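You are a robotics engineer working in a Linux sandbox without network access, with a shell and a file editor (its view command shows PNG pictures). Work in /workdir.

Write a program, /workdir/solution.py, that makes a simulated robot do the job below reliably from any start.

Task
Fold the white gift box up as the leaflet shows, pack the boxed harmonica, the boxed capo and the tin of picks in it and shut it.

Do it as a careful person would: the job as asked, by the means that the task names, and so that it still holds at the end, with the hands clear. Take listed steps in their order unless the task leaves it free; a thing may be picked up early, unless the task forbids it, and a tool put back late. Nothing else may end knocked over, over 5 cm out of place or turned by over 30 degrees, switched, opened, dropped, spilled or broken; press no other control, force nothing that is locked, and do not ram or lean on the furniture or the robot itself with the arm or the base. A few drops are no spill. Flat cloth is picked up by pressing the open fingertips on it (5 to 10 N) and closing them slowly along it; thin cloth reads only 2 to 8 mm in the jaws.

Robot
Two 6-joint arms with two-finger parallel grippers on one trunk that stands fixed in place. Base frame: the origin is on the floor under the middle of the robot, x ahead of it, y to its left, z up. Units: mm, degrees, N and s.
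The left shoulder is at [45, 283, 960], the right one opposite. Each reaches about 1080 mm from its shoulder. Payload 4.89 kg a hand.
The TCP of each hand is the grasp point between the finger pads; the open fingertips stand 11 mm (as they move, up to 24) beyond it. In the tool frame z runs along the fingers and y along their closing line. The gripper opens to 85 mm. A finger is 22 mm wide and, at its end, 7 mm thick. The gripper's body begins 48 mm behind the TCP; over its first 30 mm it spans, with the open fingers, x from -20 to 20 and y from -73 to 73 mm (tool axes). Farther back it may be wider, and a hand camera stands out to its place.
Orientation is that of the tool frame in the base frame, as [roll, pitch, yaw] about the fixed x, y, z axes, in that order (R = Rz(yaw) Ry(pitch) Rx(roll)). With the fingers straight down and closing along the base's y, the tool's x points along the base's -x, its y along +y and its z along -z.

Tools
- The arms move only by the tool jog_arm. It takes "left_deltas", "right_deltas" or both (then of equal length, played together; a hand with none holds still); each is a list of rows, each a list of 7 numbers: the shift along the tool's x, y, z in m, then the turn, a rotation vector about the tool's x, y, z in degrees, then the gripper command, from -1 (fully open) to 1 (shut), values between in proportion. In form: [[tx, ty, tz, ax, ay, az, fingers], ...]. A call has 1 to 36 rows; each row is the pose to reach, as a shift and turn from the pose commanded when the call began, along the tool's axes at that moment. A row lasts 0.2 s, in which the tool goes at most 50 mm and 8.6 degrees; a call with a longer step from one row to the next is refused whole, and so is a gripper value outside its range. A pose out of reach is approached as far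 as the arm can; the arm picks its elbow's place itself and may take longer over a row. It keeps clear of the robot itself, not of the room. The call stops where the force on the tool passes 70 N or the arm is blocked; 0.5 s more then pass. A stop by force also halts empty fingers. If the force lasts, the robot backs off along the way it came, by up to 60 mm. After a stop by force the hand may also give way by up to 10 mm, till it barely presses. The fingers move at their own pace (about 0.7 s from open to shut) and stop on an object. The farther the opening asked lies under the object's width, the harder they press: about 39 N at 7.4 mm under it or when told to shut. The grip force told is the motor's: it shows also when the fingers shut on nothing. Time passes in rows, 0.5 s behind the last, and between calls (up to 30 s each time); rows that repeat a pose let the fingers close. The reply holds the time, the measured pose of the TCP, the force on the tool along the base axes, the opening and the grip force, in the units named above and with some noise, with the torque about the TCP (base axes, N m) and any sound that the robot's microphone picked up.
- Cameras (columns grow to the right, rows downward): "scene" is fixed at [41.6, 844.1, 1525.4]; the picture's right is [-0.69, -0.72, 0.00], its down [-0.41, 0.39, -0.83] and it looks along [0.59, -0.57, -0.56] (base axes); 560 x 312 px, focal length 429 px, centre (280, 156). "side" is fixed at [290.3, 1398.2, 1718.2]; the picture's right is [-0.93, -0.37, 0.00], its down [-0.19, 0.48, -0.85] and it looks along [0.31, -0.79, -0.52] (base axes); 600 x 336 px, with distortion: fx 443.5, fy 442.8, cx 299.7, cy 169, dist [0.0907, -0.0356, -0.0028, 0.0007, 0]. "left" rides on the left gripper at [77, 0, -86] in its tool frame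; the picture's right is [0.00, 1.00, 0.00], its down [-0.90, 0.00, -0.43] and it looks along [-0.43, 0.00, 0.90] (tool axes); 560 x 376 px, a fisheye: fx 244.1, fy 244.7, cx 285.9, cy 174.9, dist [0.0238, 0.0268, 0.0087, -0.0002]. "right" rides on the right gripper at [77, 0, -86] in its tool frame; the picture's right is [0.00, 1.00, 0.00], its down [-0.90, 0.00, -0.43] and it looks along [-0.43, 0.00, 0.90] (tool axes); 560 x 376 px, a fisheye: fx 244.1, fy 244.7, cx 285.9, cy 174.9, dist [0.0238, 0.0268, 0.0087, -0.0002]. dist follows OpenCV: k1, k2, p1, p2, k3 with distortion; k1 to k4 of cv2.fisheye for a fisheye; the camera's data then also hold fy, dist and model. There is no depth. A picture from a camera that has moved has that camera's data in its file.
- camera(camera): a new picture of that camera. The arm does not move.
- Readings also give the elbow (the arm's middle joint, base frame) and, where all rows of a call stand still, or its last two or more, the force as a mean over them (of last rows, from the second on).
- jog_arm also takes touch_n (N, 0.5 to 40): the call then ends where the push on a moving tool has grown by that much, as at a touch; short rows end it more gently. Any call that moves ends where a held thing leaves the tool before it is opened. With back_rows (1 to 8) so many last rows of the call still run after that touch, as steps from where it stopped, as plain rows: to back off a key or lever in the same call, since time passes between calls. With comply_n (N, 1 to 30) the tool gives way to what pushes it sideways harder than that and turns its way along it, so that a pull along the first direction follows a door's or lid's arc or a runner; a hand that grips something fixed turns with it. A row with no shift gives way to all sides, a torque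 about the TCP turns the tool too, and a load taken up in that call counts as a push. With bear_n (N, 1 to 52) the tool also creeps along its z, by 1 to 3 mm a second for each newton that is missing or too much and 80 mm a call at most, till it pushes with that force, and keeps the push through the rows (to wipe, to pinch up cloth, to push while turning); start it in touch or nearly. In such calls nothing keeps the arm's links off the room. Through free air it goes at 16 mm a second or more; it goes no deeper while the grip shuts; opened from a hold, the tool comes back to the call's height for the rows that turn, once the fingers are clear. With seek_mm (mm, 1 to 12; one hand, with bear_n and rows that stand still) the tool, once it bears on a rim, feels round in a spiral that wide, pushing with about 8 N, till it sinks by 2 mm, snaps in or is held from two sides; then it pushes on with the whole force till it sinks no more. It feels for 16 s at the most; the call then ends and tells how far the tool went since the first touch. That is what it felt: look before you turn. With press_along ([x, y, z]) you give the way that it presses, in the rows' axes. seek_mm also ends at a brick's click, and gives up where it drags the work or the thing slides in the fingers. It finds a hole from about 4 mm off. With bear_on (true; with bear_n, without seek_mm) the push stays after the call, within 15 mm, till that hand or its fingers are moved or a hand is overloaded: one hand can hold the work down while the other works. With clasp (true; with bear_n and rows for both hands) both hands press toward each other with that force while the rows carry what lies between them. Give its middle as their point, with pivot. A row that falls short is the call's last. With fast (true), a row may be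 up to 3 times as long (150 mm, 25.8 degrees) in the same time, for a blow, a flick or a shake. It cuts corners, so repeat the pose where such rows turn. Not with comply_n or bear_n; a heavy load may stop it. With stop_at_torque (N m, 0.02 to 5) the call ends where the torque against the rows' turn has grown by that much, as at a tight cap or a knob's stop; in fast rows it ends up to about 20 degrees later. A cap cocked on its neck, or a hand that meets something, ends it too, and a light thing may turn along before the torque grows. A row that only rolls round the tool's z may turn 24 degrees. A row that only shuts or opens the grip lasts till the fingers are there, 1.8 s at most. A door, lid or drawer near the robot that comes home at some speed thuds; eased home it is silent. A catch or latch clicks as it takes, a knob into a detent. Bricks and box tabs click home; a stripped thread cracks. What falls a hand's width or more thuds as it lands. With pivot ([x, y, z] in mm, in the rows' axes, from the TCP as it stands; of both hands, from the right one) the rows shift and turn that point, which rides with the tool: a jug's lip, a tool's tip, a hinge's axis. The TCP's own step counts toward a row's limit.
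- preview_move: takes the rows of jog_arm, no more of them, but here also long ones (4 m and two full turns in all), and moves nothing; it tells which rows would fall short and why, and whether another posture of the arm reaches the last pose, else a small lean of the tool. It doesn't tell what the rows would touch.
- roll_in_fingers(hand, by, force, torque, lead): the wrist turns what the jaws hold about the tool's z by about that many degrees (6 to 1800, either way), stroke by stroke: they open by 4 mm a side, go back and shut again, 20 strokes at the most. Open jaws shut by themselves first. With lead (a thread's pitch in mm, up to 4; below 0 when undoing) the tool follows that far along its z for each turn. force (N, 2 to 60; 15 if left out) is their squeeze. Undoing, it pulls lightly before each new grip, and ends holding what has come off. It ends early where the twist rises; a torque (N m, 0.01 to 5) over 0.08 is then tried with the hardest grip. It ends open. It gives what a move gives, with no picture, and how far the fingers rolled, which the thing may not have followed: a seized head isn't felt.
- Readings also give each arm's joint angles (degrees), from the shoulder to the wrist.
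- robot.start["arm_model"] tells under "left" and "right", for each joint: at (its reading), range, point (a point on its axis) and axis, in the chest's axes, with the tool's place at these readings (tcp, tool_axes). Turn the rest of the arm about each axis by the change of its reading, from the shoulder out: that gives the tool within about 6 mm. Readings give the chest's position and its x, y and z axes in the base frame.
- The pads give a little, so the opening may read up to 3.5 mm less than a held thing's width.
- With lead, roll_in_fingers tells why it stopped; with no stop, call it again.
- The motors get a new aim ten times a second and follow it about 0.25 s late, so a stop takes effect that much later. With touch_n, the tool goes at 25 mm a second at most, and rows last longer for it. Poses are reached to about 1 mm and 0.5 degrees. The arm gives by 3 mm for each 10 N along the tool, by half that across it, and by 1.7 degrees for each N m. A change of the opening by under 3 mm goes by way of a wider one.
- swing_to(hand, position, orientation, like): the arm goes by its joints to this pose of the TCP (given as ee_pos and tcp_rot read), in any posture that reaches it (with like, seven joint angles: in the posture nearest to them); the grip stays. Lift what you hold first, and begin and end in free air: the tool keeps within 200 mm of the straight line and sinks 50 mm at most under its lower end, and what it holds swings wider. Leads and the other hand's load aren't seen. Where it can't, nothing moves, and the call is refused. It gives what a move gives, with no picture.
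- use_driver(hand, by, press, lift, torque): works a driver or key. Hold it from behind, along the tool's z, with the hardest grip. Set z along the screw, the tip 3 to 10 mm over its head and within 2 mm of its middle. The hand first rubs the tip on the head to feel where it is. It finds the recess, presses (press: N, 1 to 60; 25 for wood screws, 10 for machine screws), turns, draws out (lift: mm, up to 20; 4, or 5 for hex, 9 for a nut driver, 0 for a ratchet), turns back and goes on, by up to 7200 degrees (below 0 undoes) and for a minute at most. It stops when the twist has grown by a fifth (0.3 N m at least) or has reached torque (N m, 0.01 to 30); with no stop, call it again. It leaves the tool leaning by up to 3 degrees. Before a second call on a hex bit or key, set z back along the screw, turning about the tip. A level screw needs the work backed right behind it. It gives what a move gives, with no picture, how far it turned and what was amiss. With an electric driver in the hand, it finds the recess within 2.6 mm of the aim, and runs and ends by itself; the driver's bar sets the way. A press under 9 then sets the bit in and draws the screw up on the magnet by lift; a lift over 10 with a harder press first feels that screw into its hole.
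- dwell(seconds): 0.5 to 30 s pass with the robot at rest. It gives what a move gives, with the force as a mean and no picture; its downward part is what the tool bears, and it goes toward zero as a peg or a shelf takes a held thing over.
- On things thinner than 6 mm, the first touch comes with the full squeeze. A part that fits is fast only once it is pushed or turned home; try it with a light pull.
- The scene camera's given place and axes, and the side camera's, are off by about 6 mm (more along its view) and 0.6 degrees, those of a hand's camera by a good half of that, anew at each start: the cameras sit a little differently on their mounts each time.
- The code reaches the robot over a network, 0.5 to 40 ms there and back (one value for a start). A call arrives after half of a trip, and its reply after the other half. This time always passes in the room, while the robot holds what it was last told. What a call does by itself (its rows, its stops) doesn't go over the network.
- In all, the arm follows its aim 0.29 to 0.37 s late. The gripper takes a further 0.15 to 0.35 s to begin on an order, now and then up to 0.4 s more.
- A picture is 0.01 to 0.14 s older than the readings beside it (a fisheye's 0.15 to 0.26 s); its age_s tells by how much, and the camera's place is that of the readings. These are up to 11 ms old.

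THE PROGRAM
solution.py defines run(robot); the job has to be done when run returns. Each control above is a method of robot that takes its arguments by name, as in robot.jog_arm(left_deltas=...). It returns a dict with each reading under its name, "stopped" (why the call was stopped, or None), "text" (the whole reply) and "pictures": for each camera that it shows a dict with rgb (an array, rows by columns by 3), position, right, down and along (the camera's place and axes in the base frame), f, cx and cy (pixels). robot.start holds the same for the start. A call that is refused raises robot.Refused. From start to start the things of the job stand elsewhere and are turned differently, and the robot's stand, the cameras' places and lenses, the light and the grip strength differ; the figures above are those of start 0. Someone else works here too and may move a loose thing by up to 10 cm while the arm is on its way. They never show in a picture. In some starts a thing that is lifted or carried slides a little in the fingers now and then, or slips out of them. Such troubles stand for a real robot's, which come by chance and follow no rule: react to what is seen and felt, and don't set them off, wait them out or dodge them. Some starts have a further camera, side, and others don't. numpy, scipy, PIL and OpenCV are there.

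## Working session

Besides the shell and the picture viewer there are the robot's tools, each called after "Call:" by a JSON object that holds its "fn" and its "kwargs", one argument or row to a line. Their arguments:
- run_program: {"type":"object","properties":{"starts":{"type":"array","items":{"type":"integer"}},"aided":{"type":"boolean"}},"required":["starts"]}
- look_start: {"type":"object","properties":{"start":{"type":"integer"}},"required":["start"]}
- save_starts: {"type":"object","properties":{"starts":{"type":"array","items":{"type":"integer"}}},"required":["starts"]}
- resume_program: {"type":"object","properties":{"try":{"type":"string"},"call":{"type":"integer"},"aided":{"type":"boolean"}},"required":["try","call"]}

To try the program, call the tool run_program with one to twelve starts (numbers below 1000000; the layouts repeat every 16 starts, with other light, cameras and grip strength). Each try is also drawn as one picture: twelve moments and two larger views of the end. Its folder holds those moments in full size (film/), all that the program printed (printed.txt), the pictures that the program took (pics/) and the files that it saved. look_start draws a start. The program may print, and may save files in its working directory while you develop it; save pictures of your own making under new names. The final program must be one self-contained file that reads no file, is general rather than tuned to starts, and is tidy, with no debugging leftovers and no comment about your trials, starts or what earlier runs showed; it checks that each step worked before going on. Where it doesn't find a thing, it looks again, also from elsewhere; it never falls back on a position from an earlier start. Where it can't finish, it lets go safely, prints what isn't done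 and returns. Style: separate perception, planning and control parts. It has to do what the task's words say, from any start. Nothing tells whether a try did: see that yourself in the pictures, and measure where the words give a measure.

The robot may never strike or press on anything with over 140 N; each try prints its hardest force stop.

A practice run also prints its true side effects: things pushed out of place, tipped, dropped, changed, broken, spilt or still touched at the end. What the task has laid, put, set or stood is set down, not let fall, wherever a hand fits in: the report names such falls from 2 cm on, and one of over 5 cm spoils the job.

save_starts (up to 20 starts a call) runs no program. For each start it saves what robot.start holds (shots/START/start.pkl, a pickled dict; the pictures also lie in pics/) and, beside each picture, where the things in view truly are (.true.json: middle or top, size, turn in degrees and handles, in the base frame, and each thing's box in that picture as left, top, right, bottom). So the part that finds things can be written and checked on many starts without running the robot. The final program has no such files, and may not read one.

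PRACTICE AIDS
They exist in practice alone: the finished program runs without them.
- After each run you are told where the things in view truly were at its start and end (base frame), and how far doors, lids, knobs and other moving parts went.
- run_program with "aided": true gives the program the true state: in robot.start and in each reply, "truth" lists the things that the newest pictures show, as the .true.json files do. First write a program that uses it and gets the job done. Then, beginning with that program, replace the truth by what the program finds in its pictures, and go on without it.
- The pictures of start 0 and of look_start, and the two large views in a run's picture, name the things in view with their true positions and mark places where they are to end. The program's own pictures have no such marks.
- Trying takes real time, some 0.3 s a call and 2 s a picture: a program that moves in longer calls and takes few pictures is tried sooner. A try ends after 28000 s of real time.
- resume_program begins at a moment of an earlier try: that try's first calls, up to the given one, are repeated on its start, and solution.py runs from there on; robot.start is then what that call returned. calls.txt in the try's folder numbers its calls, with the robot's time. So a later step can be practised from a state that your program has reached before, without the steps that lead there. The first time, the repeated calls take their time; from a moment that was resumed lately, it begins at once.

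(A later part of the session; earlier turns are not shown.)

```bash
cd /workdir && cat dev/parts/00_head.py dev/parts/10_shapes.py dev/b dev/tail.py
```

```text
"""Fold the gift box as its leaflet shows, pack the harmonica, capo and tin, and shut it.

The file has five parts: the shapes of the things, perception, planning, control and the job.
Units are mm, degrees, N and s. The box frame has its origin on the table under the middle of
the box's floor, y toward the lid and z up.
"""
import re
from dataclasses import dataclass, field
from itertools import product

import cv2
import numpy as np
from scipy.ndimage import gaussian_filter1d
from scipy.optimize import least_squares
from scipy.spatial.transform import Rotation

HANDS = ("left", "right")
SIDE_OF = {"left": 1, "right": -1}
X, Y, UP = np.eye(3)
DOWN = np.diag([-1.0, 1.0, -1.0])  # fingers straight down, closing along y


class Unfinished(Exception):
    """A step of the job could not be done."""


def vec(*values):
    return np.array(values, float)


def unit(vectors):
    return vectors / (np.linalg.norm(vectors, axis=-1, keepdims=True) + 1e-12)


def cos(degrees):
    return np.cos(np.radians(degrees))


def sin(degrees):
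    return np.sin(np.radians(degrees))


def turn(rotation_vector):
    return Rotation.from_rotvec(rotation_vector, degrees=True).as_matrix()


def turn_between(start, end):
    """The rotation vector, in the axes of start, that leads to end."""
    return Rotation.from_matrix(start.T @ end).as_rotvec(degrees=True)


def wrap(angle, period=360):
    return (angle + period / 2) % period - period / 2


@dataclass(frozen=True)
class Frame:
    """A place and heading on the table."""

    x: float = 0.0
    y: float = 0.0
    z: float = 0.0
    yaw: float = 0.0

    @property
    def origin(self):
        return vec(self.x, self.y, self.z)

    @property
    def axes(self):
        c, s = cos(self.yaw), sin(self.yaw)
        return np.array([[c, -s, 0], [s, c, 0], [0, 0, 1]])

    def to_base(self, points):
        return np.asarray(points) @ self.axes.T + self.origin

    def from_base(self, points):
        return (np.asarray(points) - self.origin) @ self.axes

    def moved(self, x=0.0, y=0.0, yaw=0.0, z=0.0):
        return Frame(self.x + x, self.y + y, self.z + z, self.yaw + yaw)


# ---------------------------------------------------------------------------- shapes

CARD = 2.8
NEAR, FAR = -1, 1
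FRONT, BACK = -1, 1
MIDDLE = vec(0, 74, 0)  # of the flat blank


@dataclass(frozen=True)
class Panel:
    """A piece of the flat blank: what it hangs on, a point of that crease, the way out, its outline."""

    parent: str
    crease: tuple
    outward: tuple
    outline: tuple


def paired(part, side):
    return f"{'near' if side == NEAR else 'far'} {part}"


def ear_of(side, end):
    return paired("front ear" if end == FRONT else "back ear", side)


def blank_panels():
    def symmetric(*half):
        return (*half, *((-x, y) for x, y in half[::-1]))

    panels = {
        "floor": Panel("", (0, 0), (0, 1), symmetric((81.5, -86.5), (81.5, 86.5))),
        "front wall": Panel("floor", (0, -86.5), (0, -1), symmetric((81, -86.5), (81, -139.5))),
        "wall top": Panel("front wall", (0, -139.5), (0, -1), symmetric((79, -139.5), (79, -146.3))),
        "inner wall": Panel("wall top", (0, -146.3), (0, -1), symmetric(
            (77, -146.3), (74.5, -196), (60, -196), (60, -199), (27, -199), (27, -196))),
        "back wall": Panel("floor", (0, 86.5), (0, 1), symmetric((79.7, 86.5), (79.7, 139.7))),
        "lid": Panel("back wall", (0, 139.7), (0, 1), symmetric((77, 139.7), (77, 302.8))),
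        "flap": Panel("lid", (0, 302.8), (0, 1), symmetric((71, 302.8), (60, 347))),
    }
    wing = ((77, 147.5), (86, 149.5), (96, 156), (107, 170), (121, 195), (121, 279), (77, 296))
    ear = ((83, 83), (131, 83), (131, 125), (121.5, 142.7), (83, 142.7))
    for side in (NEAR, FAR):
        panels[paired("side", side)] = Panel("floor", (81.5 * side, 0), (side, 0), tuple(
            (x * side, y) for x, y in ((81.5, -83), (132.7, -83), (132.7, 83), (81.5, 83))))
        panels[paired("wing", side)] = Panel("lid", (77 * side, 237), (side, 0), tuple((x * side, y) for x, y in wing))
        for end in (FRONT, BACK):
            panels[ear_of(side, end)] = Panel(paired("side", side), (106.5 * side, 83 * end), (0, end), tuple(
                (x * side, y * end) for x, y in ear))
    return panels


PANELS = blank_panels()


LATCHED = {"front wall": 89.6, "wall top": 79, "inner wall": 100,
           "near side": 89, "far side": 89, "near front ear": 90, "far front ear": 90}


def lineage(name):
    """The panel and all that it hangs on."""
    return [name, *lineage(PANELS[name].parent)] if name else []


@dataclass
class Box:
    """Where the box stands and how far each crease is folded."""

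    frame: Frame
    angles: dict = field(default_factory=dict)
    _placements: tuple = field(default=None, repr=False)

    def with_angles(self, angles):
        return Box(self.frame, {**self.angles, **angles})

    def loose_creases(self):
        """Those that are bent and that the front wall's tabs do not keep in place."""
        is_latched = LATCHED.items() <= self.angles.items()
        return [name for name, angle in self.angles.items() if abs(angle) > 4 and not (is_latched and name in LATCHED)]

    def placements(self):
        """For each panel, the rotation and shift that take it from the flat blank into the box frame."""
        if self._placements is None:
            placed = {"": (np.eye(3), CARD / 2 * UP)}
            for name, panel in PANELS.items():
                rotation, shift = placed[panel.parent]
                (x, y), crease = panel.outward, vec(*panel.crease, 0)
                fold = turn(self.angles.get(name, 0) * vec(y, -x, 0))
                placed[name] = rotation @ fold, shift + rotation @ (crease - fold @ crease)
            self._placements = tuple(map(np.array, zip(*map(placed.get, PANELS))))
        return self._placements

    def place(self, numbers, points):
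        """Where these points of the flat blank are, each on the panel of its number."""
        rotations, shifts = self.placements()
        return np.einsum("nij,nj->ni", rotations[numbers], points) + shifts[numbers]

    def spot(self, name, reach):
        """The point of a panel at this reach from its crease, the way out and the way its inside faces."""
        panel = PANELS[name]
        rotation, shift = (part[list(PANELS).index(name)] for part in self.placements())
        outward = rotation @ vec(*panel.outward, 0)
        return rotation @ vec(*panel.crease, 0) + shift + reach * outward, outward, rotation[:, 2]


@dataclass(frozen=True)
class Item:
    """A thing to pack: its width, length and height, and the colour of its wrapping."""

    name: str
    size: tuple
    hue: float
    hue_range: float
    saturation: float


HARMONICA = Item("harmonica", (31, 105, 21), 357, 20, 0.3)
CAPO = Item("capo", (36, 75, 18), 45, 15, 0.38)
TIN = Item("tin of picks", (44, 44, 17), 166, 36, 0.12)
ITEMS = (TIN, HARMONICA, CAPO)


#!/usr/bin/env python3
# b [to] | b final | b RUNDIR[,RUNDIR] from to
import sys,glob,pickle,base64,zlib,os
a=sys.argv[1:]; src=''.join(open(f).read() for f in sorted(glob.glob('/workdir/dev/parts/*.py')))
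if a!=['final']:
    state,fr,to='',0,int(a[-1]) if a else 99
    if len(a)==3:
        frs=list(map(int,a[1].split(','))); fr=frs[0]; sts=[]
        for d in sorted(sum((glob.glob('/workdir/runs/'+x+('' if '_' in x else '*')) for x in a[0].split(',')),[])):
            for k in frs:
              if os.path.exists(f'{d}/state{k}.pkl'): sts.append(pickle.load(open(f'{d}/state{k}.pkl','rb'))); sts[-1][1]['step']=k; print('resume',d,'step',k,'call',sts[-1][0])
        state=base64.b64encode(zlib.compress(pickle.dumps(sts))).decode()
    src+=f'\n_FROM,_TO,_STATE={fr},{to},{state!r}\n'+open('/workdir/dev/tail.py').read()
    if os.environ.get('X'): src+='\n'+open('/workdir/dev/'+os.environ['X']).read()
open('/workdir/solution.py','w').write(src); compile(src,'solution.py','exec')


# ======== dev only
import pickle as _pk, base64 as _b64, zlib as _z, time as _time, traceback as _tb, json as _json
_LOG=open('log.txt','w')
def _say(*a): print(*a,file=_LOG,flush=True)
def _ab(n): return ''.join(w[0] for w in n.replace('left','near').replace('right','far').replace('lid wing','wing').replace('lid flap','flap').split())
class _Spy:
    def __init__(s,robot):
        s.r=robot; s.start=robot.start; s.Refused=robot.Refused; s.n=0; s.T={}; s.fresh={}; s.t=0; s.last=robot.start; s.pics=[]; s.cams=['scene','left','right']
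        try: robot.camera(camera='side') if _SIDE else 1/0; s.cams.append('side'); s.n=1
        except Exception: pass
    def _note(s,r):
        s.n+=1; s.t=r.get('time_s',s.t); tr=r.get('truth') or []; tr=tr['things'] if isinstance(tr,dict) else tr
        return {t['name']:t for t in tr}
    def camera(s,**k):
        r=s.r.camera(**k); t=s._note(r); s.fresh.update(t); s.pics.append((s.n,k['camera'],t)); return r
    def dwell(s,**k): r=s.r.dwell(**k); s._note(r); return r
    def jog_arm(s,**k):
        r=s.r.jog_arm(**k); s._note(r); s.last=r
        ex=[l[:110] for l in r['text'].split('\n') if not l.startswith(('stops so far','time_s','left_','right_','chest','left joints','right joints','truth'))]
        B=_B[0]; fr=B.box.frame if B.box else Frame(); old=B.hands.reading; B.hands.reading=r
        _say('  #%d %.1f'%(s.n,s.t),' | '.join('%s %s F%s w%.0f'%(h[0],B.hands.tip(h,fr).round(1),B.hands.force(h,fr).round(1),B.hands.width(h)) for h in HANDS if h+'_deltas' in k),*[e.replace('the force on the tool changed by as much as was asked','TOUCH').split('; the commanded')[0] for e in ex])
        B.hands.reading=old
        if _TRACE[0]: s.trace()
        return r
    def trace(s):
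        T={}
        for c in _TRACE[0]:
            if c in s.cams: T.update(s._note(s.r.camera(camera=c)))
        b=T.get('white gift box')
        _say('      T',' '.join('%s=%.0f'%(_ab(n[15:]),t['now']) for n,t in sorted(T.items()) if 'now' in t and abs(t['now'])>2),(b['centre'],b['yaw']) if b else '')
_TRACE=[()]
_B=[None]; _FIX=False; _SIDE=False; _MID=False
def _report(tag,met=''):
    B=_B[0]; S=B.hands.robot; T=S.fresh; S.fresh={}; b=T.get('white gift box'); f=B.box.frame
    tr={_ab(n[15:]):t['now'] for n,t in T.items() if 'now' in t}; es={_ab(n):a for n,a in B.box.angles.items()}
    _say('%s #%d (%.1f %.1f %.1f)'%(tag,S.n,f.x,f.y,f.yaw),'err(%.1f %.1f %.1f)'%(f.x-b['centre'][0],f.y-b['centre'][1],f.yaw-b['yaw']) if b else '',met,
         ' '.join('%s=%s/%s'%(k,'%.0f'%es[k] if k in es else '-','%.0f'%tr[k] if k in tr else '?') for k in sorted(set(tr)|set(es)) if abs(es.get(k,0))>1 or abs(tr.get(k,0))>2))
_track=track_box; _FITS=[]; _MET=[0]
def track_box(box,pictures,ranges,span=0):
    out=_track(box,pictures,ranges,span); _MET.append('%d/%.2f'%(out.met,out.share)); S=_B[0].hands.robot
    _FITS.append(dict(n=S.n,k=len(pictures),frame=tuple(box.frame.__dict__.values()),angles=box.angles,ranges=ranges,span=span,mounts=_B[0].eyes.mounts,casts=_B[0].eyes.casts,views=[(p.hand,p.given[0]) for p in pictures],truth=dict(S.fresh))); return out
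def _wrap(f,tag):
    def g(*a,**k):
        del _MET[:]; r=f(*a,**k); T=dict(_B[0].hands.robot.fresh); _report(tag,' '.join(_MET))
        if _FIX and 'white gift box' in T and tag=='LOOK':
            B=_B[0]; b=T['white gift box']; fr=B.box.frame; fix=[]
            if not r or np.hypot(fr.x-b['centre'][0],fr.y-b['centre'][1])>3.5 or abs(fr.yaw-b['yaw'])>1.5: fr=Frame(*b['centre'][:2],fr.z,b['yaw']); fix.append('frame')
            tr={n[15:].replace('left','near').replace('right','far').replace('lid wing','wing').replace('lid flap','flap'):t['now'] for n,t in T.items() if 'now' in t}
            new={n:v for n,v in tr.items() if abs(v-B.box.angles.get(n,0))>(4 if n in('back wall','lid') else 10)}
            B.box=Box(fr,{**B.box.angles,**new})
            if fix or new: _say('FIX',*fix,*new)
            return True
        return r
    return g
Bench.glance=_wrap(Bench.glance,'LOOK'); rise_from_blank=_wrap(rise_from_blank,'RISE')
_find=find_item
def find_item(picture,item,level):
    s=_find(picture,item,level); S=_B[0].hands.robot
    t=[x for n,x in S.pics[-1][2].items() if item.name in n] if S.pics else []
    if _B[0].table is not None and len(_B[0].places)==3:
        _say('ITEM #%d'%S.n,item.name,s and '(%.1f %.1f %.0f) %s fit %.1f'%(s.frame.x,s.frame.y,s.frame.yaw,s.size,s.misfit),'true',[(x['centre'],x['yaw'],x['tilt']) for x in t])
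    return s
def _pack_state(B):
    fr=lambda f:tuple(f.__dict__.values())
    return dict(frame=fr(B.box.frame),angles=B.box.angles,mounts=B.eyes.mounts,casts=B.eyes.casts,holder=B.holder,aim=B.hands.aim,opening=B.hands.opening,
        places={i.name:(fr(p.frame),p.size) for i,p in B.places.items()},bare=np.packbits(B.table.bare),other=np.packbits(B.table.other),reading={k:v for k,v in B.hands.reading.items() if k not in('pictures','truth')})
def _unpack(B,s):
    B.box=Box(Frame(*s['frame']),s['angles']); B.eyes.mounts=s['mounts']; B.eyes.casts=s['casts']; B.holder=s['holder']; B.hands.aim=s['aim']; B.hands.opening=s['opening']; B.hands.reading=s['reading']
    B.places={i:Sighting(Frame(*s['places'][i.name][0]),s['places'][i.name][1]) for i in ITEMS}
    T=B.table=Table.__new__(Table); T.height=B.box.frame.z; T.grid=level_grid(T.XS,T.YS,T.height); n=T.grid[...,0].size
    T.bare,T.other=(np.unpackbits(s[k])[:n].reshape(T.grid.shape[:2])>0 for k in ('bare','other'))
def run(robot):
    np.set_printoptions(suppress=True); S=_Spy(robot)
    if _STATE: n0,st=min(_pk.loads(_z.decompress(_b64.b64decode(_STATE))),key=lambda x:np.abs(np.subtract(x[1]['reading']['left_ee_pos'],robot.start['left_ee_pos'])).sum()+np.abs(np.subtract(x[1]['reading']['right_ee_pos'],robot.start['right_ee_pos'])).sum()); S.start={**robot.start,**st['reading']} if not _MID else robot.start; S.n+=n0
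    B=_B[0]=Bench(S)
    if _STATE: _unpack(B,st)
    if _MID: B.hands.reading=robot.start; B.hands.aim={h:B.hands.pose(h) for h in HANDS}
    done=[]
    try:
        for i,(name,step) in enumerate(STEPS):
            if i<_FROM or i>_TO: continue
            _say('== %d %s'%(i,name)); step(B); done.append('%d:%.0fs'%(i,S.t))
            _pk.dump((S.n,_pack_state(B)),open('state%d.pkl'%(i+1),'wb'))
        print('OK',*done)
    except Exception as e:
        _say(_tb.format_exc()); print('FAILED after',*done,'|',repr(e))
    _pk.dump(_FITS,open('fits.pkl','wb')); _pk.dump(S.pics,open('truths.pkl','wb'))
    if _TO>=len(STEPS)-1: withdraw(B)
```

```bash
cd /workdir && cat dev/parts/20_seeing.py dev/parts/25_eyes.py
```

```text
# ---------------------------------------------------------------------------- perception

TABLE_HEIGHTS = range(680, 821, 20)
BLOOM = 0.6  # pixels by which white card looks wider than it is
MOUNT_SPREAD = vec(3.5, 3.5, 3.5, 0.4, 0.4, 0.4)


class Picture:
    """A picture of a hand's fisheye camera."""

    def __init__(self, hand, data):
        self.hand = hand
        self.rgb = np.asarray(data["rgb"], np.float32)
        self.light = self.rgb.mean(axis=2)
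        self.focal, self.centre, self.bend = vec(data["f"], data["fy"]), vec(data["cx"], data["cy"]), vec(*data["dist"])
        self.given = vec(*data["position"]), np.column_stack([data["right"], data["down"], data["along"]])
        self.position, self.axes = self.given
        self.cast = np.ones(3, np.float32)

    def set_mount(self, mount):
        """Correct the camera's given pose by a shift and a turn in its own axes."""
        position, axes = self.given
        self.position, self.axes = position + axes @ mount[:3], axes @ turn(mount[3:])

    def project(self, points):
        local = (np.asarray(points) - self.position) @ self.axes
        radius = np.hypot(local[..., 0], local[..., 1]) + 1e-9
        angle = np.arctan2(radius, local[..., 2])
        bent = angle * np.polyval([*self.bend[::-1], 1], np.minimum(angle, 1.3) ** 2)
        return self.centre + self.focal * local[..., :2] * (bent / radius)[..., None]

    def on_level(self, pixels, height):
        """The points at this height that the pixels show."""
        lens = np.array([[self.focal[0], 0, self.centre[0]], [0, self.focal[1], self.centre[1]], [0, 0, 1]])
        flat = cv2.fisheye.undistortPoints(np.reshape(pixels, (-1, 1, 2)).astype(float), lens, self.bend)
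        rays = np.column_stack([flat[:, 0], np.ones(len(flat))]) @ self.axes.T
        return self.position + rays * ((height - self.position[2]) / rays[:, 2])[:, None]


def sampled(image, pixels):
    """The image at a grid of pixels, black outside of it."""
    pixels = pixels.astype(np.float32)
    return cv2.remap(image, pixels[..., 0], pixels[..., 1], cv2.INTER_LINEAR)


def level_grid(xs, ys, height):
    return np.stack([*np.meshgrid(xs, ys, indexing="ij"), np.full((len(xs), len(ys)), height)], axis=-1)


class Blank:
    """The flat blank as a map of its panels and as points along their rims."""

    CORNER = vec(-150, -220)

    def __init__(self):
        self.map = np.full((590, 300), -1, np.int16)
        for number, panel in enumerate(PANELS.values()):
            cv2.fillPoly(self.map, [np.round((panel.outline - self.CORNER) * 16).astype(np.int32)], number, shift=4)
        rims = [(number, *rim) for number, panel in enumerate(PANELS.values()) for rim in self._rim(panel)]
        self.panel, self.point, self.outward = map(np.array, zip(*rims))
        beyond = self.point[:, None] + self.outward[:, None] * vec(2, 4, 7)[:, None]
        self.is_cut = (self.panel_at(beyond) < 0).all(axis=1)

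    def panel_at(self, points):
        """The number of the panel at each point, or -1."""
        cells = np.round(np.clip(points[..., :2] - self.CORNER, 0, (299, 589))).astype(int)
        return self.map[cells[..., 1], cells[..., 0]]

    @staticmethod
    def _rim(panel):
        corners = np.array([(*corner, 0) for corner in panel.outline], float)
        following = np.roll(corners, -1, axis=0)
        winding = np.sign(np.cross(corners, following)[:, 2].sum())
        for start, end in zip(corners, following):
            length = np.linalg.norm(end - start)
            along, count = (end - start) / length, int((length - 2) // 5)
            for place in length / 2 + 5 * (np.arange(count) - (count - 1) / 2):
                yield start + place * along, winding * np.cross(along, UP)


BLANK = Blank()


def find_blank(pictures, heights=TABLE_HEIGHTS):
    """The frame of the flat blank to within a few mm, by sliding its shape over the table."""
    cell, half = 6, 52
    xs, ys = np.arange(150, 1450, cell), np.arange(-800, 800, cell)
    offsets = level_grid(*[np.arange(-half, half + 1) * cell] * 2, 0)
    shapes = {}
    for yaw in range(-180, 180, 4):
        inside = (BLANK.panel_at(Frame(yaw=yaw).from_base(offsets) + MIDDLE) >= 0).astype(np.float32)
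        outer = cv2.dilate(inside, np.ones((5, 5))) - inside
        inner = inside - cv2.erode(inside, np.ones((5, 5)))
        shapes[yaw] = (inner / inner.sum() + inside / inside.sum()) / 2 - outer / outer.sum()
    best_score, best = 0.45, None
    for height in heights:
        lights = np.array([sampled(p.light, p.project(level_grid(xs, ys, height))) for p in pictures])
        white = np.clip((lights / np.percentile(lights, 99) - 0.55) / 0.25, 0, 1)
        white = (white.sum(axis=0) / np.maximum((lights > 50).sum(axis=0), 1)).astype(np.float32)
        for yaw, shape in shapes.items():
            _, score, _, (column, row) = cv2.minMaxLoc(cv2.matchTemplate(white, shape, cv2.TM_CCORR))
            if score > best_score:
                origin = Frame(xs[row + half], ys[column + half], height, yaw).to_base(-MIDDLE)
                best_score, best = score, Frame(*origin, yaw)
    return best


class Edges:
    """The rims of a box that a picture should show.

    Card that faces up is lighter than standing card or the table. So each rim has a polarity:
    1 where the light falls across it, -1 where it rises, 0 where only the colour may change.
    """

    def __init__(self, box, picture, names=PANELS):
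        self.picture = picture
        rotations, shifts = box.placements()
        eyes = np.einsum("pij,pi->pj", rotations, box.frame.from_base(picture.position) - shifts)
        faces = np.vstack([rotations[:, :, 2] * np.sign(eyes[:, 2:]), np.zeros(3)])  # the last is the background
        chosen = np.flatnonzero(np.isin(BLANK.panel, [list(PANELS).index(name) for name in names]))
        panel, outward, is_cut = BLANK.panel[chosen], BLANK.outward[chosen], BLANK.is_cut[chosen]
        sight = unit(eyes[panel] - BLANK.point[chosen])
        to_face = np.outer(np.sign(sight[:, 2]), UP) * CARD / 2
        aside = unit(np.cross(np.cross(UP, outward), sight)) * np.sign(sight[:, 2:])

        def first_met(points):
            """The first other panel on the line of sight through each point, and whether it lies before the point."""
            ends = np.einsum("pij,pni->pnj", rotations, box.place(panel, points) - shifts[:, None])
            share = eyes[:, 2:] / (eyes[:, 2:] - ends[..., 2] + 1e-9)
            numbers = np.arange(len(PANELS))[:, None]
            met = BLANK.panel_at(eyes[:, None] + share[..., None] * (ends - eyes[:, None])) == numbers
            share = np.where(met & (share > 0) & (numbers != panel), share, np.inf)
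            return np.where(np.isinf(share.min(axis=0)), -1, share.argmin(axis=0)), share.min(axis=0) < 0.99

        rim = BLANK.point[chosen] + to_face
        hidden = first_met(rim - 3 * outward - aside)[1]
        next_to, beyond = (first_met(rim + distance * aside)[0] for distance in (3, 6))
        contrast = np.maximum(faces[panel, 2], 0) - np.maximum(faces[beyond, 2], 0)
        polarity = np.sign(contrast) * (np.abs(contrast) > 0.45)
        shows_cut = (sight * outward).sum(axis=1) > 0
        rim -= 2 * to_face * (shows_cut & is_cut & (polarity < 1))[:, None]
        in_corner = ~is_cut & (beyond >= 0) & (sight[:, 2] > 0)
        rim += 3 * outward * (in_corner * np.where(polarity > 0, -1, 0))[:, None]
        distinct = (next_to == beyond) & ((faces[panel] * faces[beyond]).sum(axis=1) < 0.8)
        keep = ~hidden & distinct & (np.abs(sight[:, 2]) > 0.1) & ~(in_corner & (polarity < 1))
        self.panel, self.flat, self.polarity = panel[keep], rim[keep], polarity[keep]
        self.weight = np.where(in_corner | (polarity == 0), 0.25, 0.5)[keep]
        self.start = self.pixels(box)
        along = self.pixels(box, np.cross(outward[keep], UP)) - self.start
        across = unit(along[:, ::-1] * (1, -1))
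        self.across = across * np.sign((across * (self.pixels(box, aside[keep]) - self.start)).sum(axis=1))[:, None]

    def pixels(self, box, offset=0):
        return self.picture.project(box.frame.to_base(box.place(self.panel, self.flat + offset)))

    def steepness(self, reach):
        """The offsets in pixels across the rims, and how sharply the picture changes at each; 0 on the black hands."""
        offsets = np.arange(-reach - 4, reach + 4.1, 0.5)
        if not len(self.panel):
            return offsets[8:-8], np.zeros((0, len(offsets) - 16))
        colours = sampled(self.picture.rgb, self.start[:, None] + self.across[:, None] * offsets[:, None])
        light, polarity = colours.mean(axis=2), self.polarity[:, None]
        fall, tint = (-4 * gaussian_filter1d(channel, 1.6, axis=1, order=1)[:, 8:-8]
                      for channel in (light, colours[..., 0] - colours[..., 2]))
        sides = np.array([np.maximum(light[:, :-16], light[:, 4:-12]), np.minimum(light[:, 12:-4], light[:, 16:])])
        plausible = (sides.min(axis=0) > np.maximum(0.2 * sides.max(axis=0), 36)) & (sides.max(axis=0) > 55 + 35 * np.abs(polarity))
        change = np.where(polarity == 0, np.hypot(fall, 1.5 * tint), polarity * fall)
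        return offsets[8:-8], plausible * (np.maximum(change, 0) / (light.max(axis=1, keepdims=True) + 20) + 1e-3)

    def search(self, reach):
        """Find each rim in the picture, within this many pixels."""
        offsets, steep = self.steepness(reach + 0.5)
        offsets, before, peak, after = offsets[1:-1], steep[:, :-2], steep[:, 1:-1], steep[:, 2:]
        is_peak = (peak > 0.06) & (peak >= before) & (peak >= after) & (np.minimum(before, after) > 0)
        merit = is_peak * (np.minimum(peak, 0.25) * (1 - 0.5 * (offsets / reach) ** 2) + 0.3 * peak)
        best = np.arange(len(merit)), merit.argmax(axis=1)
        self.found, self.in_view = is_peak[best], (peak > 0).any(axis=1)
        self.offset = (offsets + 0.25 * (after - before) / np.maximum(2 * peak - before - after, 1e-6))[best]
        return self

    def misses(self, box, bloom):
        """How many pixels the found rims lie outside of those of this box."""
        return (self.offset - bloom * self.polarity - ((self.pixels(box) - self.start) * self.across).sum(axis=1))[self.found]


@dataclass
class Fit:
    """A box as fitted, the number of rim points that it meets, and their share of those in view."""

    box: Box
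    met: int
    share: float

    @property
    def is_good(self):
        return self.met >= 70 and self.share >= 0.45


def fit_edges(pictures, model, spread, reaches, names=PANELS):
    """Fit model(values) -> box to the pictures; the values are expected within about spread of zero."""
    spread = np.append(spread, 0.25)
    values = np.zeros(len(spread))
    for reach in reaches:
        box = model(values[:-1])
        edges = [Edges(box, picture, names).search(reach) for picture in pictures]
        weights = np.concatenate([rims.weight[rims.found] for rims in edges])

        def misses(trial):
            box = model(trial[:-1])
            return np.concatenate([rims.misses(box, BLOOM + trial[-1]) for rims in edges])

        def cost(trial):
            off = misses(trial) / (0.25 + reach / 8)
            return np.concatenate([weights * np.sign(off) * np.sqrt(np.log1p(off ** 2)), trial / spread])

        values = least_squares(cost, values, x_scale=spread, max_nfev=15).x
    met = int((np.abs(misses(values)) < 1.2).sum())
    return Fit(model(values[:-1]), met, met / (sum(rims.in_view.sum() for rims in edges) + 1))


def calibrate(pictures, frame, height_spread):
    """Find the flat blank exactly, and with it how the two cameras sit on their hands."""
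    mounts = {}

    def model(values):
        mounts.update(zip(HANDS, values[4:].reshape(2, 6)))
        for picture in pictures:
            picture.set_mount(mounts[picture.hand])
        return Box(frame.moved(*values[:4]))

    return fit_edges(pictures, model, [10, 10, 3, height_spread, *MOUNT_SPREAD, *MOUNT_SPREAD], (14, 10, 6, 3, 2)), mounts


def search_frame(box, pictures, names, span):
    """The box, moved by up to span to where its rims best part white from dark."""
    steps = np.linspace(-span, span, 2 * int(span / 6) + 1)
    shifts = level_grid(steps, steps, 0).reshape(-1, 1, 3)
    edges = [Edges(box, picture, names) for picture in pictures]
    best_score, best = -np.inf, box
    for yaw in np.linspace(-span / 4, span / 4, 2 * int(span / 12) + 1):
        frame, score = box.frame.moved(yaw=yaw), np.zeros(len(shifts))
        for rims in (rims for rims in edges if len(rims.panel)):
            pixels = rims.picture.project(frame.to_base(box.place(rims.panel, rims.flat)) + shifts)
            inside, outside = (sampled(rims.picture.light, pixels + way * 4 * rims.across) for way in (-1, 1))
            fall = rims.polarity * (inside - outside) / (np.maximum(inside, outside) + 1)
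            score += np.where(fall < 0.78, np.clip(fall, 0, 0.3), 0).sum(axis=1)
        if score.max() > best_score:
            best_score, best = score.max(), Box(frame.moved(*shifts[score.argmax(), 0, :2]), box.angles)
    return best


def lit_area(box, picture):
    """A picture of how far the card that the camera would see faces up."""
    rotations, shifts = box.placements()
    points = box.place(BLANK.panel, BLANK.point)
    pixels = np.round(picture.project(box.frame.to_base(points))).astype(np.int32)
    eye = box.frame.from_base(picture.position)
    lit = np.zeros(picture.light.shape, np.float32)
    for number in sorted(range(len(PANELS)), key=lambda number: points[BLANK.panel == number, 2].mean()):
        normal = rotations[number, :, 2]
        facing_up = normal[2] * np.sign(normal @ (eye - shifts[number]))
        cv2.fillPoly(lit, [pixels[BLANK.panel == number]], float(np.clip(2 * facing_up - 0.6, 0, 1)))
    return lit


def search_angles(box, pictures, ranges, names):
    """The box with the creases at the angles that best explain the light areas and the named panels' rims."""
    whiteness = [np.clip((picture.light / np.percentile(picture.light, 98) - 0.56) / 0.12, -1, 1) * (picture.light > 40)
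                 for picture in pictures]

    def score(candidate):
        steep = np.concatenate([Edges(candidate, picture, names).steepness(1.5)[1].max(axis=1) for picture in pictures])
        areas = sum((lit_area(candidate, picture) * white).sum() for picture, white in zip(pictures, whiteness))
        return np.clip(steep, 0, 0.2).sum() / (len(steep) + 15) + areas / 8000

    def best_of(choices):
        return max((box.with_angles(dict(zip(ranges, angles))) for angles in product(*choices)), key=score)

    step = 2 if len(ranges) == 1 else 5
    box = best_of(np.arange(low, high + 1, step) for low, high in ranges.values())
    return best_of(box.angles[name] + np.arange(1 - step, step) for name in ranges)


def track_box(box, pictures, ranges, span=0):
    """Find the box anew. The creases in ranges may lie anywhere in theirs; the others have moved little."""
    def refined(box, creases, reaches, names):
        def model(values):
            angles = {name: box.angles[name] + change for name, change in zip(creases, values[3:])}
            return Box(box.frame.moved(*values[:3]), {**box.angles, **angles})

        return fit_edges(pictures, model, [4, 4, 1.5] + [2] * len(creases), reaches, names)

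    carried = [name for name in PANELS if set(ranges) & set(lineage(name))]
    steady = [name for name in PANELS if name not in carried]
    if span:
        box = search_frame(box, pictures, steady, span)
    box = refined(box, [], (9, 5), steady).box
    if ranges:
        box = search_angles(box, pictures, ranges, carried)
    return refined(box, sorted({*box.loose_creases(), *ranges}), (5, 3, 2), PANELS)


def colour_cast(pictures, blank):
    """The tint that a camera gives to the grey table around the blank."""
    points = blank.frame.to_base((BLANK.point + 25 * BLANK.outward)[BLANK.is_cut])
    colours = np.concatenate([sampled(picture.rgb, picture.project(points[None]))[0] for picture in pictures])
    colours = colours[colours.mean(axis=1) > 50]
    return np.median(colours / colours.mean(axis=1, keepdims=True), axis=0) if len(colours) else np.ones(3, np.float32)


class Table:
    """Where the table top is bare, and where its near edge runs."""

    CELL = 4
    XS, YS = np.arange(400, 1200, CELL), np.arange(-700, 700, CELL)

    def __init__(self, pictures, blank):
        self.height = blank.frame.z
        self.grid = grid = level_grid(self.XS, self.YS, self.height)
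        covered = (BLANK.panel_at(blank.frame.from_base(grid)) >= 0).astype(np.uint8)
        around = (cv2.dilate(covered, np.ones((31, 31))) > cv2.dilate(covered, np.ones((7, 7)))) & (grid[..., 0] > blank.frame.x)
        bare_votes, other_votes = np.zeros((2, *covered.shape))
        for picture in pictures:
            colours = cv2.blur(sampled(picture.rgb, picture.project(grid)), (2, 2))
            light = colours.mean(axis=2)
            tint = colours / (light[..., None] + 1)
            steep = picture.position[2] - self.height > 0.6 * np.linalg.norm(grid - picture.position, axis=2)
            shown = cv2.erode(((light > 42) & steep).astype(np.uint8), np.ones((3, 3))) > 0
            if (around & shown).sum() > 300:
                bare = np.linalg.norm(tint - np.median(tint[around & shown], axis=0), axis=2) < 0.09
                bare &= light < 1.45 * np.median(light[around & shown])
                bare_votes += bare & shown
                other_votes += ~bare & shown
        self.bare = bare_votes > 0.4 * other_votes
        self.other = (other_votes > 0) & ~self.bare & (covered == 0)

    def near_edge(self):
        """The x of the edge that faces the robot, or None."""
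        starts = [self.XS[row] - self.CELL / 2
                  for bare, other in zip(self.bare.T, self.other.T) for row in range(6, len(bare) - 8)
                  if bare[row:row + 8].all() and other[row - 6:row].all() and not bare[:row].sum() > 10]
        return float(np.median(starts)) if len(starts) > 20 else None

    def things_besides(self, sightings, edge):
        """Points of the table that are taken by anything but the blank and these items."""
        other = cv2.morphologyEx(self.other.astype(np.uint8), cv2.MORPH_OPEN, np.ones((5, 5))) > 0
        return self.grid[other & ~self._under(sightings, 20) & (self.grid[..., 0] > edge + 10)]

    def room_without(self, gone, added):
        """A function that tells how far points are from anything but bare table, after some items have moved."""
        bare = (self.bare | self._under(gone, 12)) & ~self._under(added, 0)
        room = cv2.distanceTransform(bare.astype(np.uint8), cv2.DIST_L2, 5) * self.CELL

        def room_at(points):
            cells = np.clip((points - self.grid[0, 0])[:, :2] / self.CELL, 0, np.subtract(room.shape, 1))
            return room[tuple(np.round(cells).astype(int).T)]

        return room_at

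    def forget(self, sighting):
        self.bare |= self._under([sighting], 12)

    def _under(self, sightings, margin):
        under = np.zeros_like(self.bare)
        for sighting in sightings:
            under |= (np.abs(sighting.frame.from_base(self.grid)[..., :2]) < vec(*sighting.size[:2]) / 2 + margin).all(axis=2)
        return under


@dataclass
class Sighting:
    """An item as it lies: the middle of its foot, its width, length and height, and how well that fits."""

    frame: Frame
    size: tuple
    misfit: float = 0.0

    def corners(self):
        return self.frame.to_base(np.array(list(np.ndindex(2, 2, 2))) * self.size - vec(*self.size[:2], 0) / 2)


def coloured_patches(picture, item):
    """The outlines of the patches that have the item's colour."""
    colours = cv2.GaussianBlur(picture.rgb / picture.cast, (0, 0), 0.7)
    hue, saturation, value = cv2.cvtColor(colours, cv2.COLOR_RGB2HSV).transpose(2, 0, 1)
    mask = (np.abs(wrap(hue - item.hue)) < item.hue_range) & (saturation * value > item.saturation * (value + 15))
    mask = cv2.morphologyEx(mask.astype(np.uint8), cv2.MORPH_CLOSE, np.ones((5, 5)))
    outlines, _ = cv2.findContours(mask, cv2.RETR_EXTERNAL, cv2.CHAIN_APPROX_SIMPLE)
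    return [outline[:, 0].astype(float) for outline in outlines if cv2.contourArea(outline) > 120]


def find_item(picture, item, level):
    """The item where it lies on this level, on whichever face, or None."""
    directions = np.array([(cos(angle), sin(angle)) for angle in range(0, 360, 10)]).T
    sightings = []
    for outline in coloured_patches(picture, item):
        extent = (outline @ directions).max(axis=0) + 0.5
        for height in set(item.size):
            width, length = sorted(np.delete(item.size, item.size.index(height)).tolist())
            ground = picture.on_level(outline, level + 0.6 * height)[:, :2]
            (x, y), sides, yaw = cv2.minAreaRect(ground.astype(np.float32))
            is_below = unit(picture.position - (x, y, level))[2] > 0.55
            if not (is_below and all(0.7 * size < side < size + 2.5 * height for size, side in zip((width, length), sorted(sides)))):
                continue

            def misses(place):
                corners = Sighting(Frame(*place[:2], level, place[2]), (width, length, height)).corners()
                off = (picture.project(corners) @ directions).max(axis=0) - extent
                return off - np.clip(off.mean(), 0, 2)  # a patch looks smaller on white card

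            fit = min((least_squares(misses, (x, y, yaw + more), loss="soft_l1") for more in (0, 90)), key=lambda fit: fit.cost)
            frame = Frame(*fit.x[:2], level, wrap(fit.x[2], 180))
            misfit = np.sqrt(np.mean(fit.fun ** 2)) * np.linalg.norm(frame.origin - picture.position) / picture.focal[0]
            sightings.append(Sighting(frame, (width, length, height), misfit * (1 if height == item.size[2] else 1.5)))
    return min((sighting for sighting in sightings if sighting.misfit < 2.6), key=lambda s: s.misfit, default=None)


def best_sighting(pictures, item, level):
    """The sighting that is nearest and fits best, or None."""
    sightings = [((1 + sighting.misfit) * np.linalg.norm(picture.position - sighting.frame.origin) ** 2, sighting)
                 for picture in pictures if (sighting := find_item(picture, item, level))]
    return min(sightings, key=lambda pair: pair[0], default=(0, None))[1]


class Eyes:
    """Takes pictures with the hands' cameras and keeps what is known about their mounts and colours."""

    def __init__(self, robot):
        self.robot = robot
        self.mounts = {hand: np.zeros(6) for hand in HANDS}
        self.casts = {hand: np.ones(3, np.float32) for hand in HANDS}

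    def take(self, hand):
        return self.corrected(Picture(hand, self.robot.camera(camera=hand)["pictures"][hand]))

    def corrected(self, picture):
        picture.set_mount(self.mounts[picture.hand])
        picture.cast = self.casts[picture.hand]
        return picture
```

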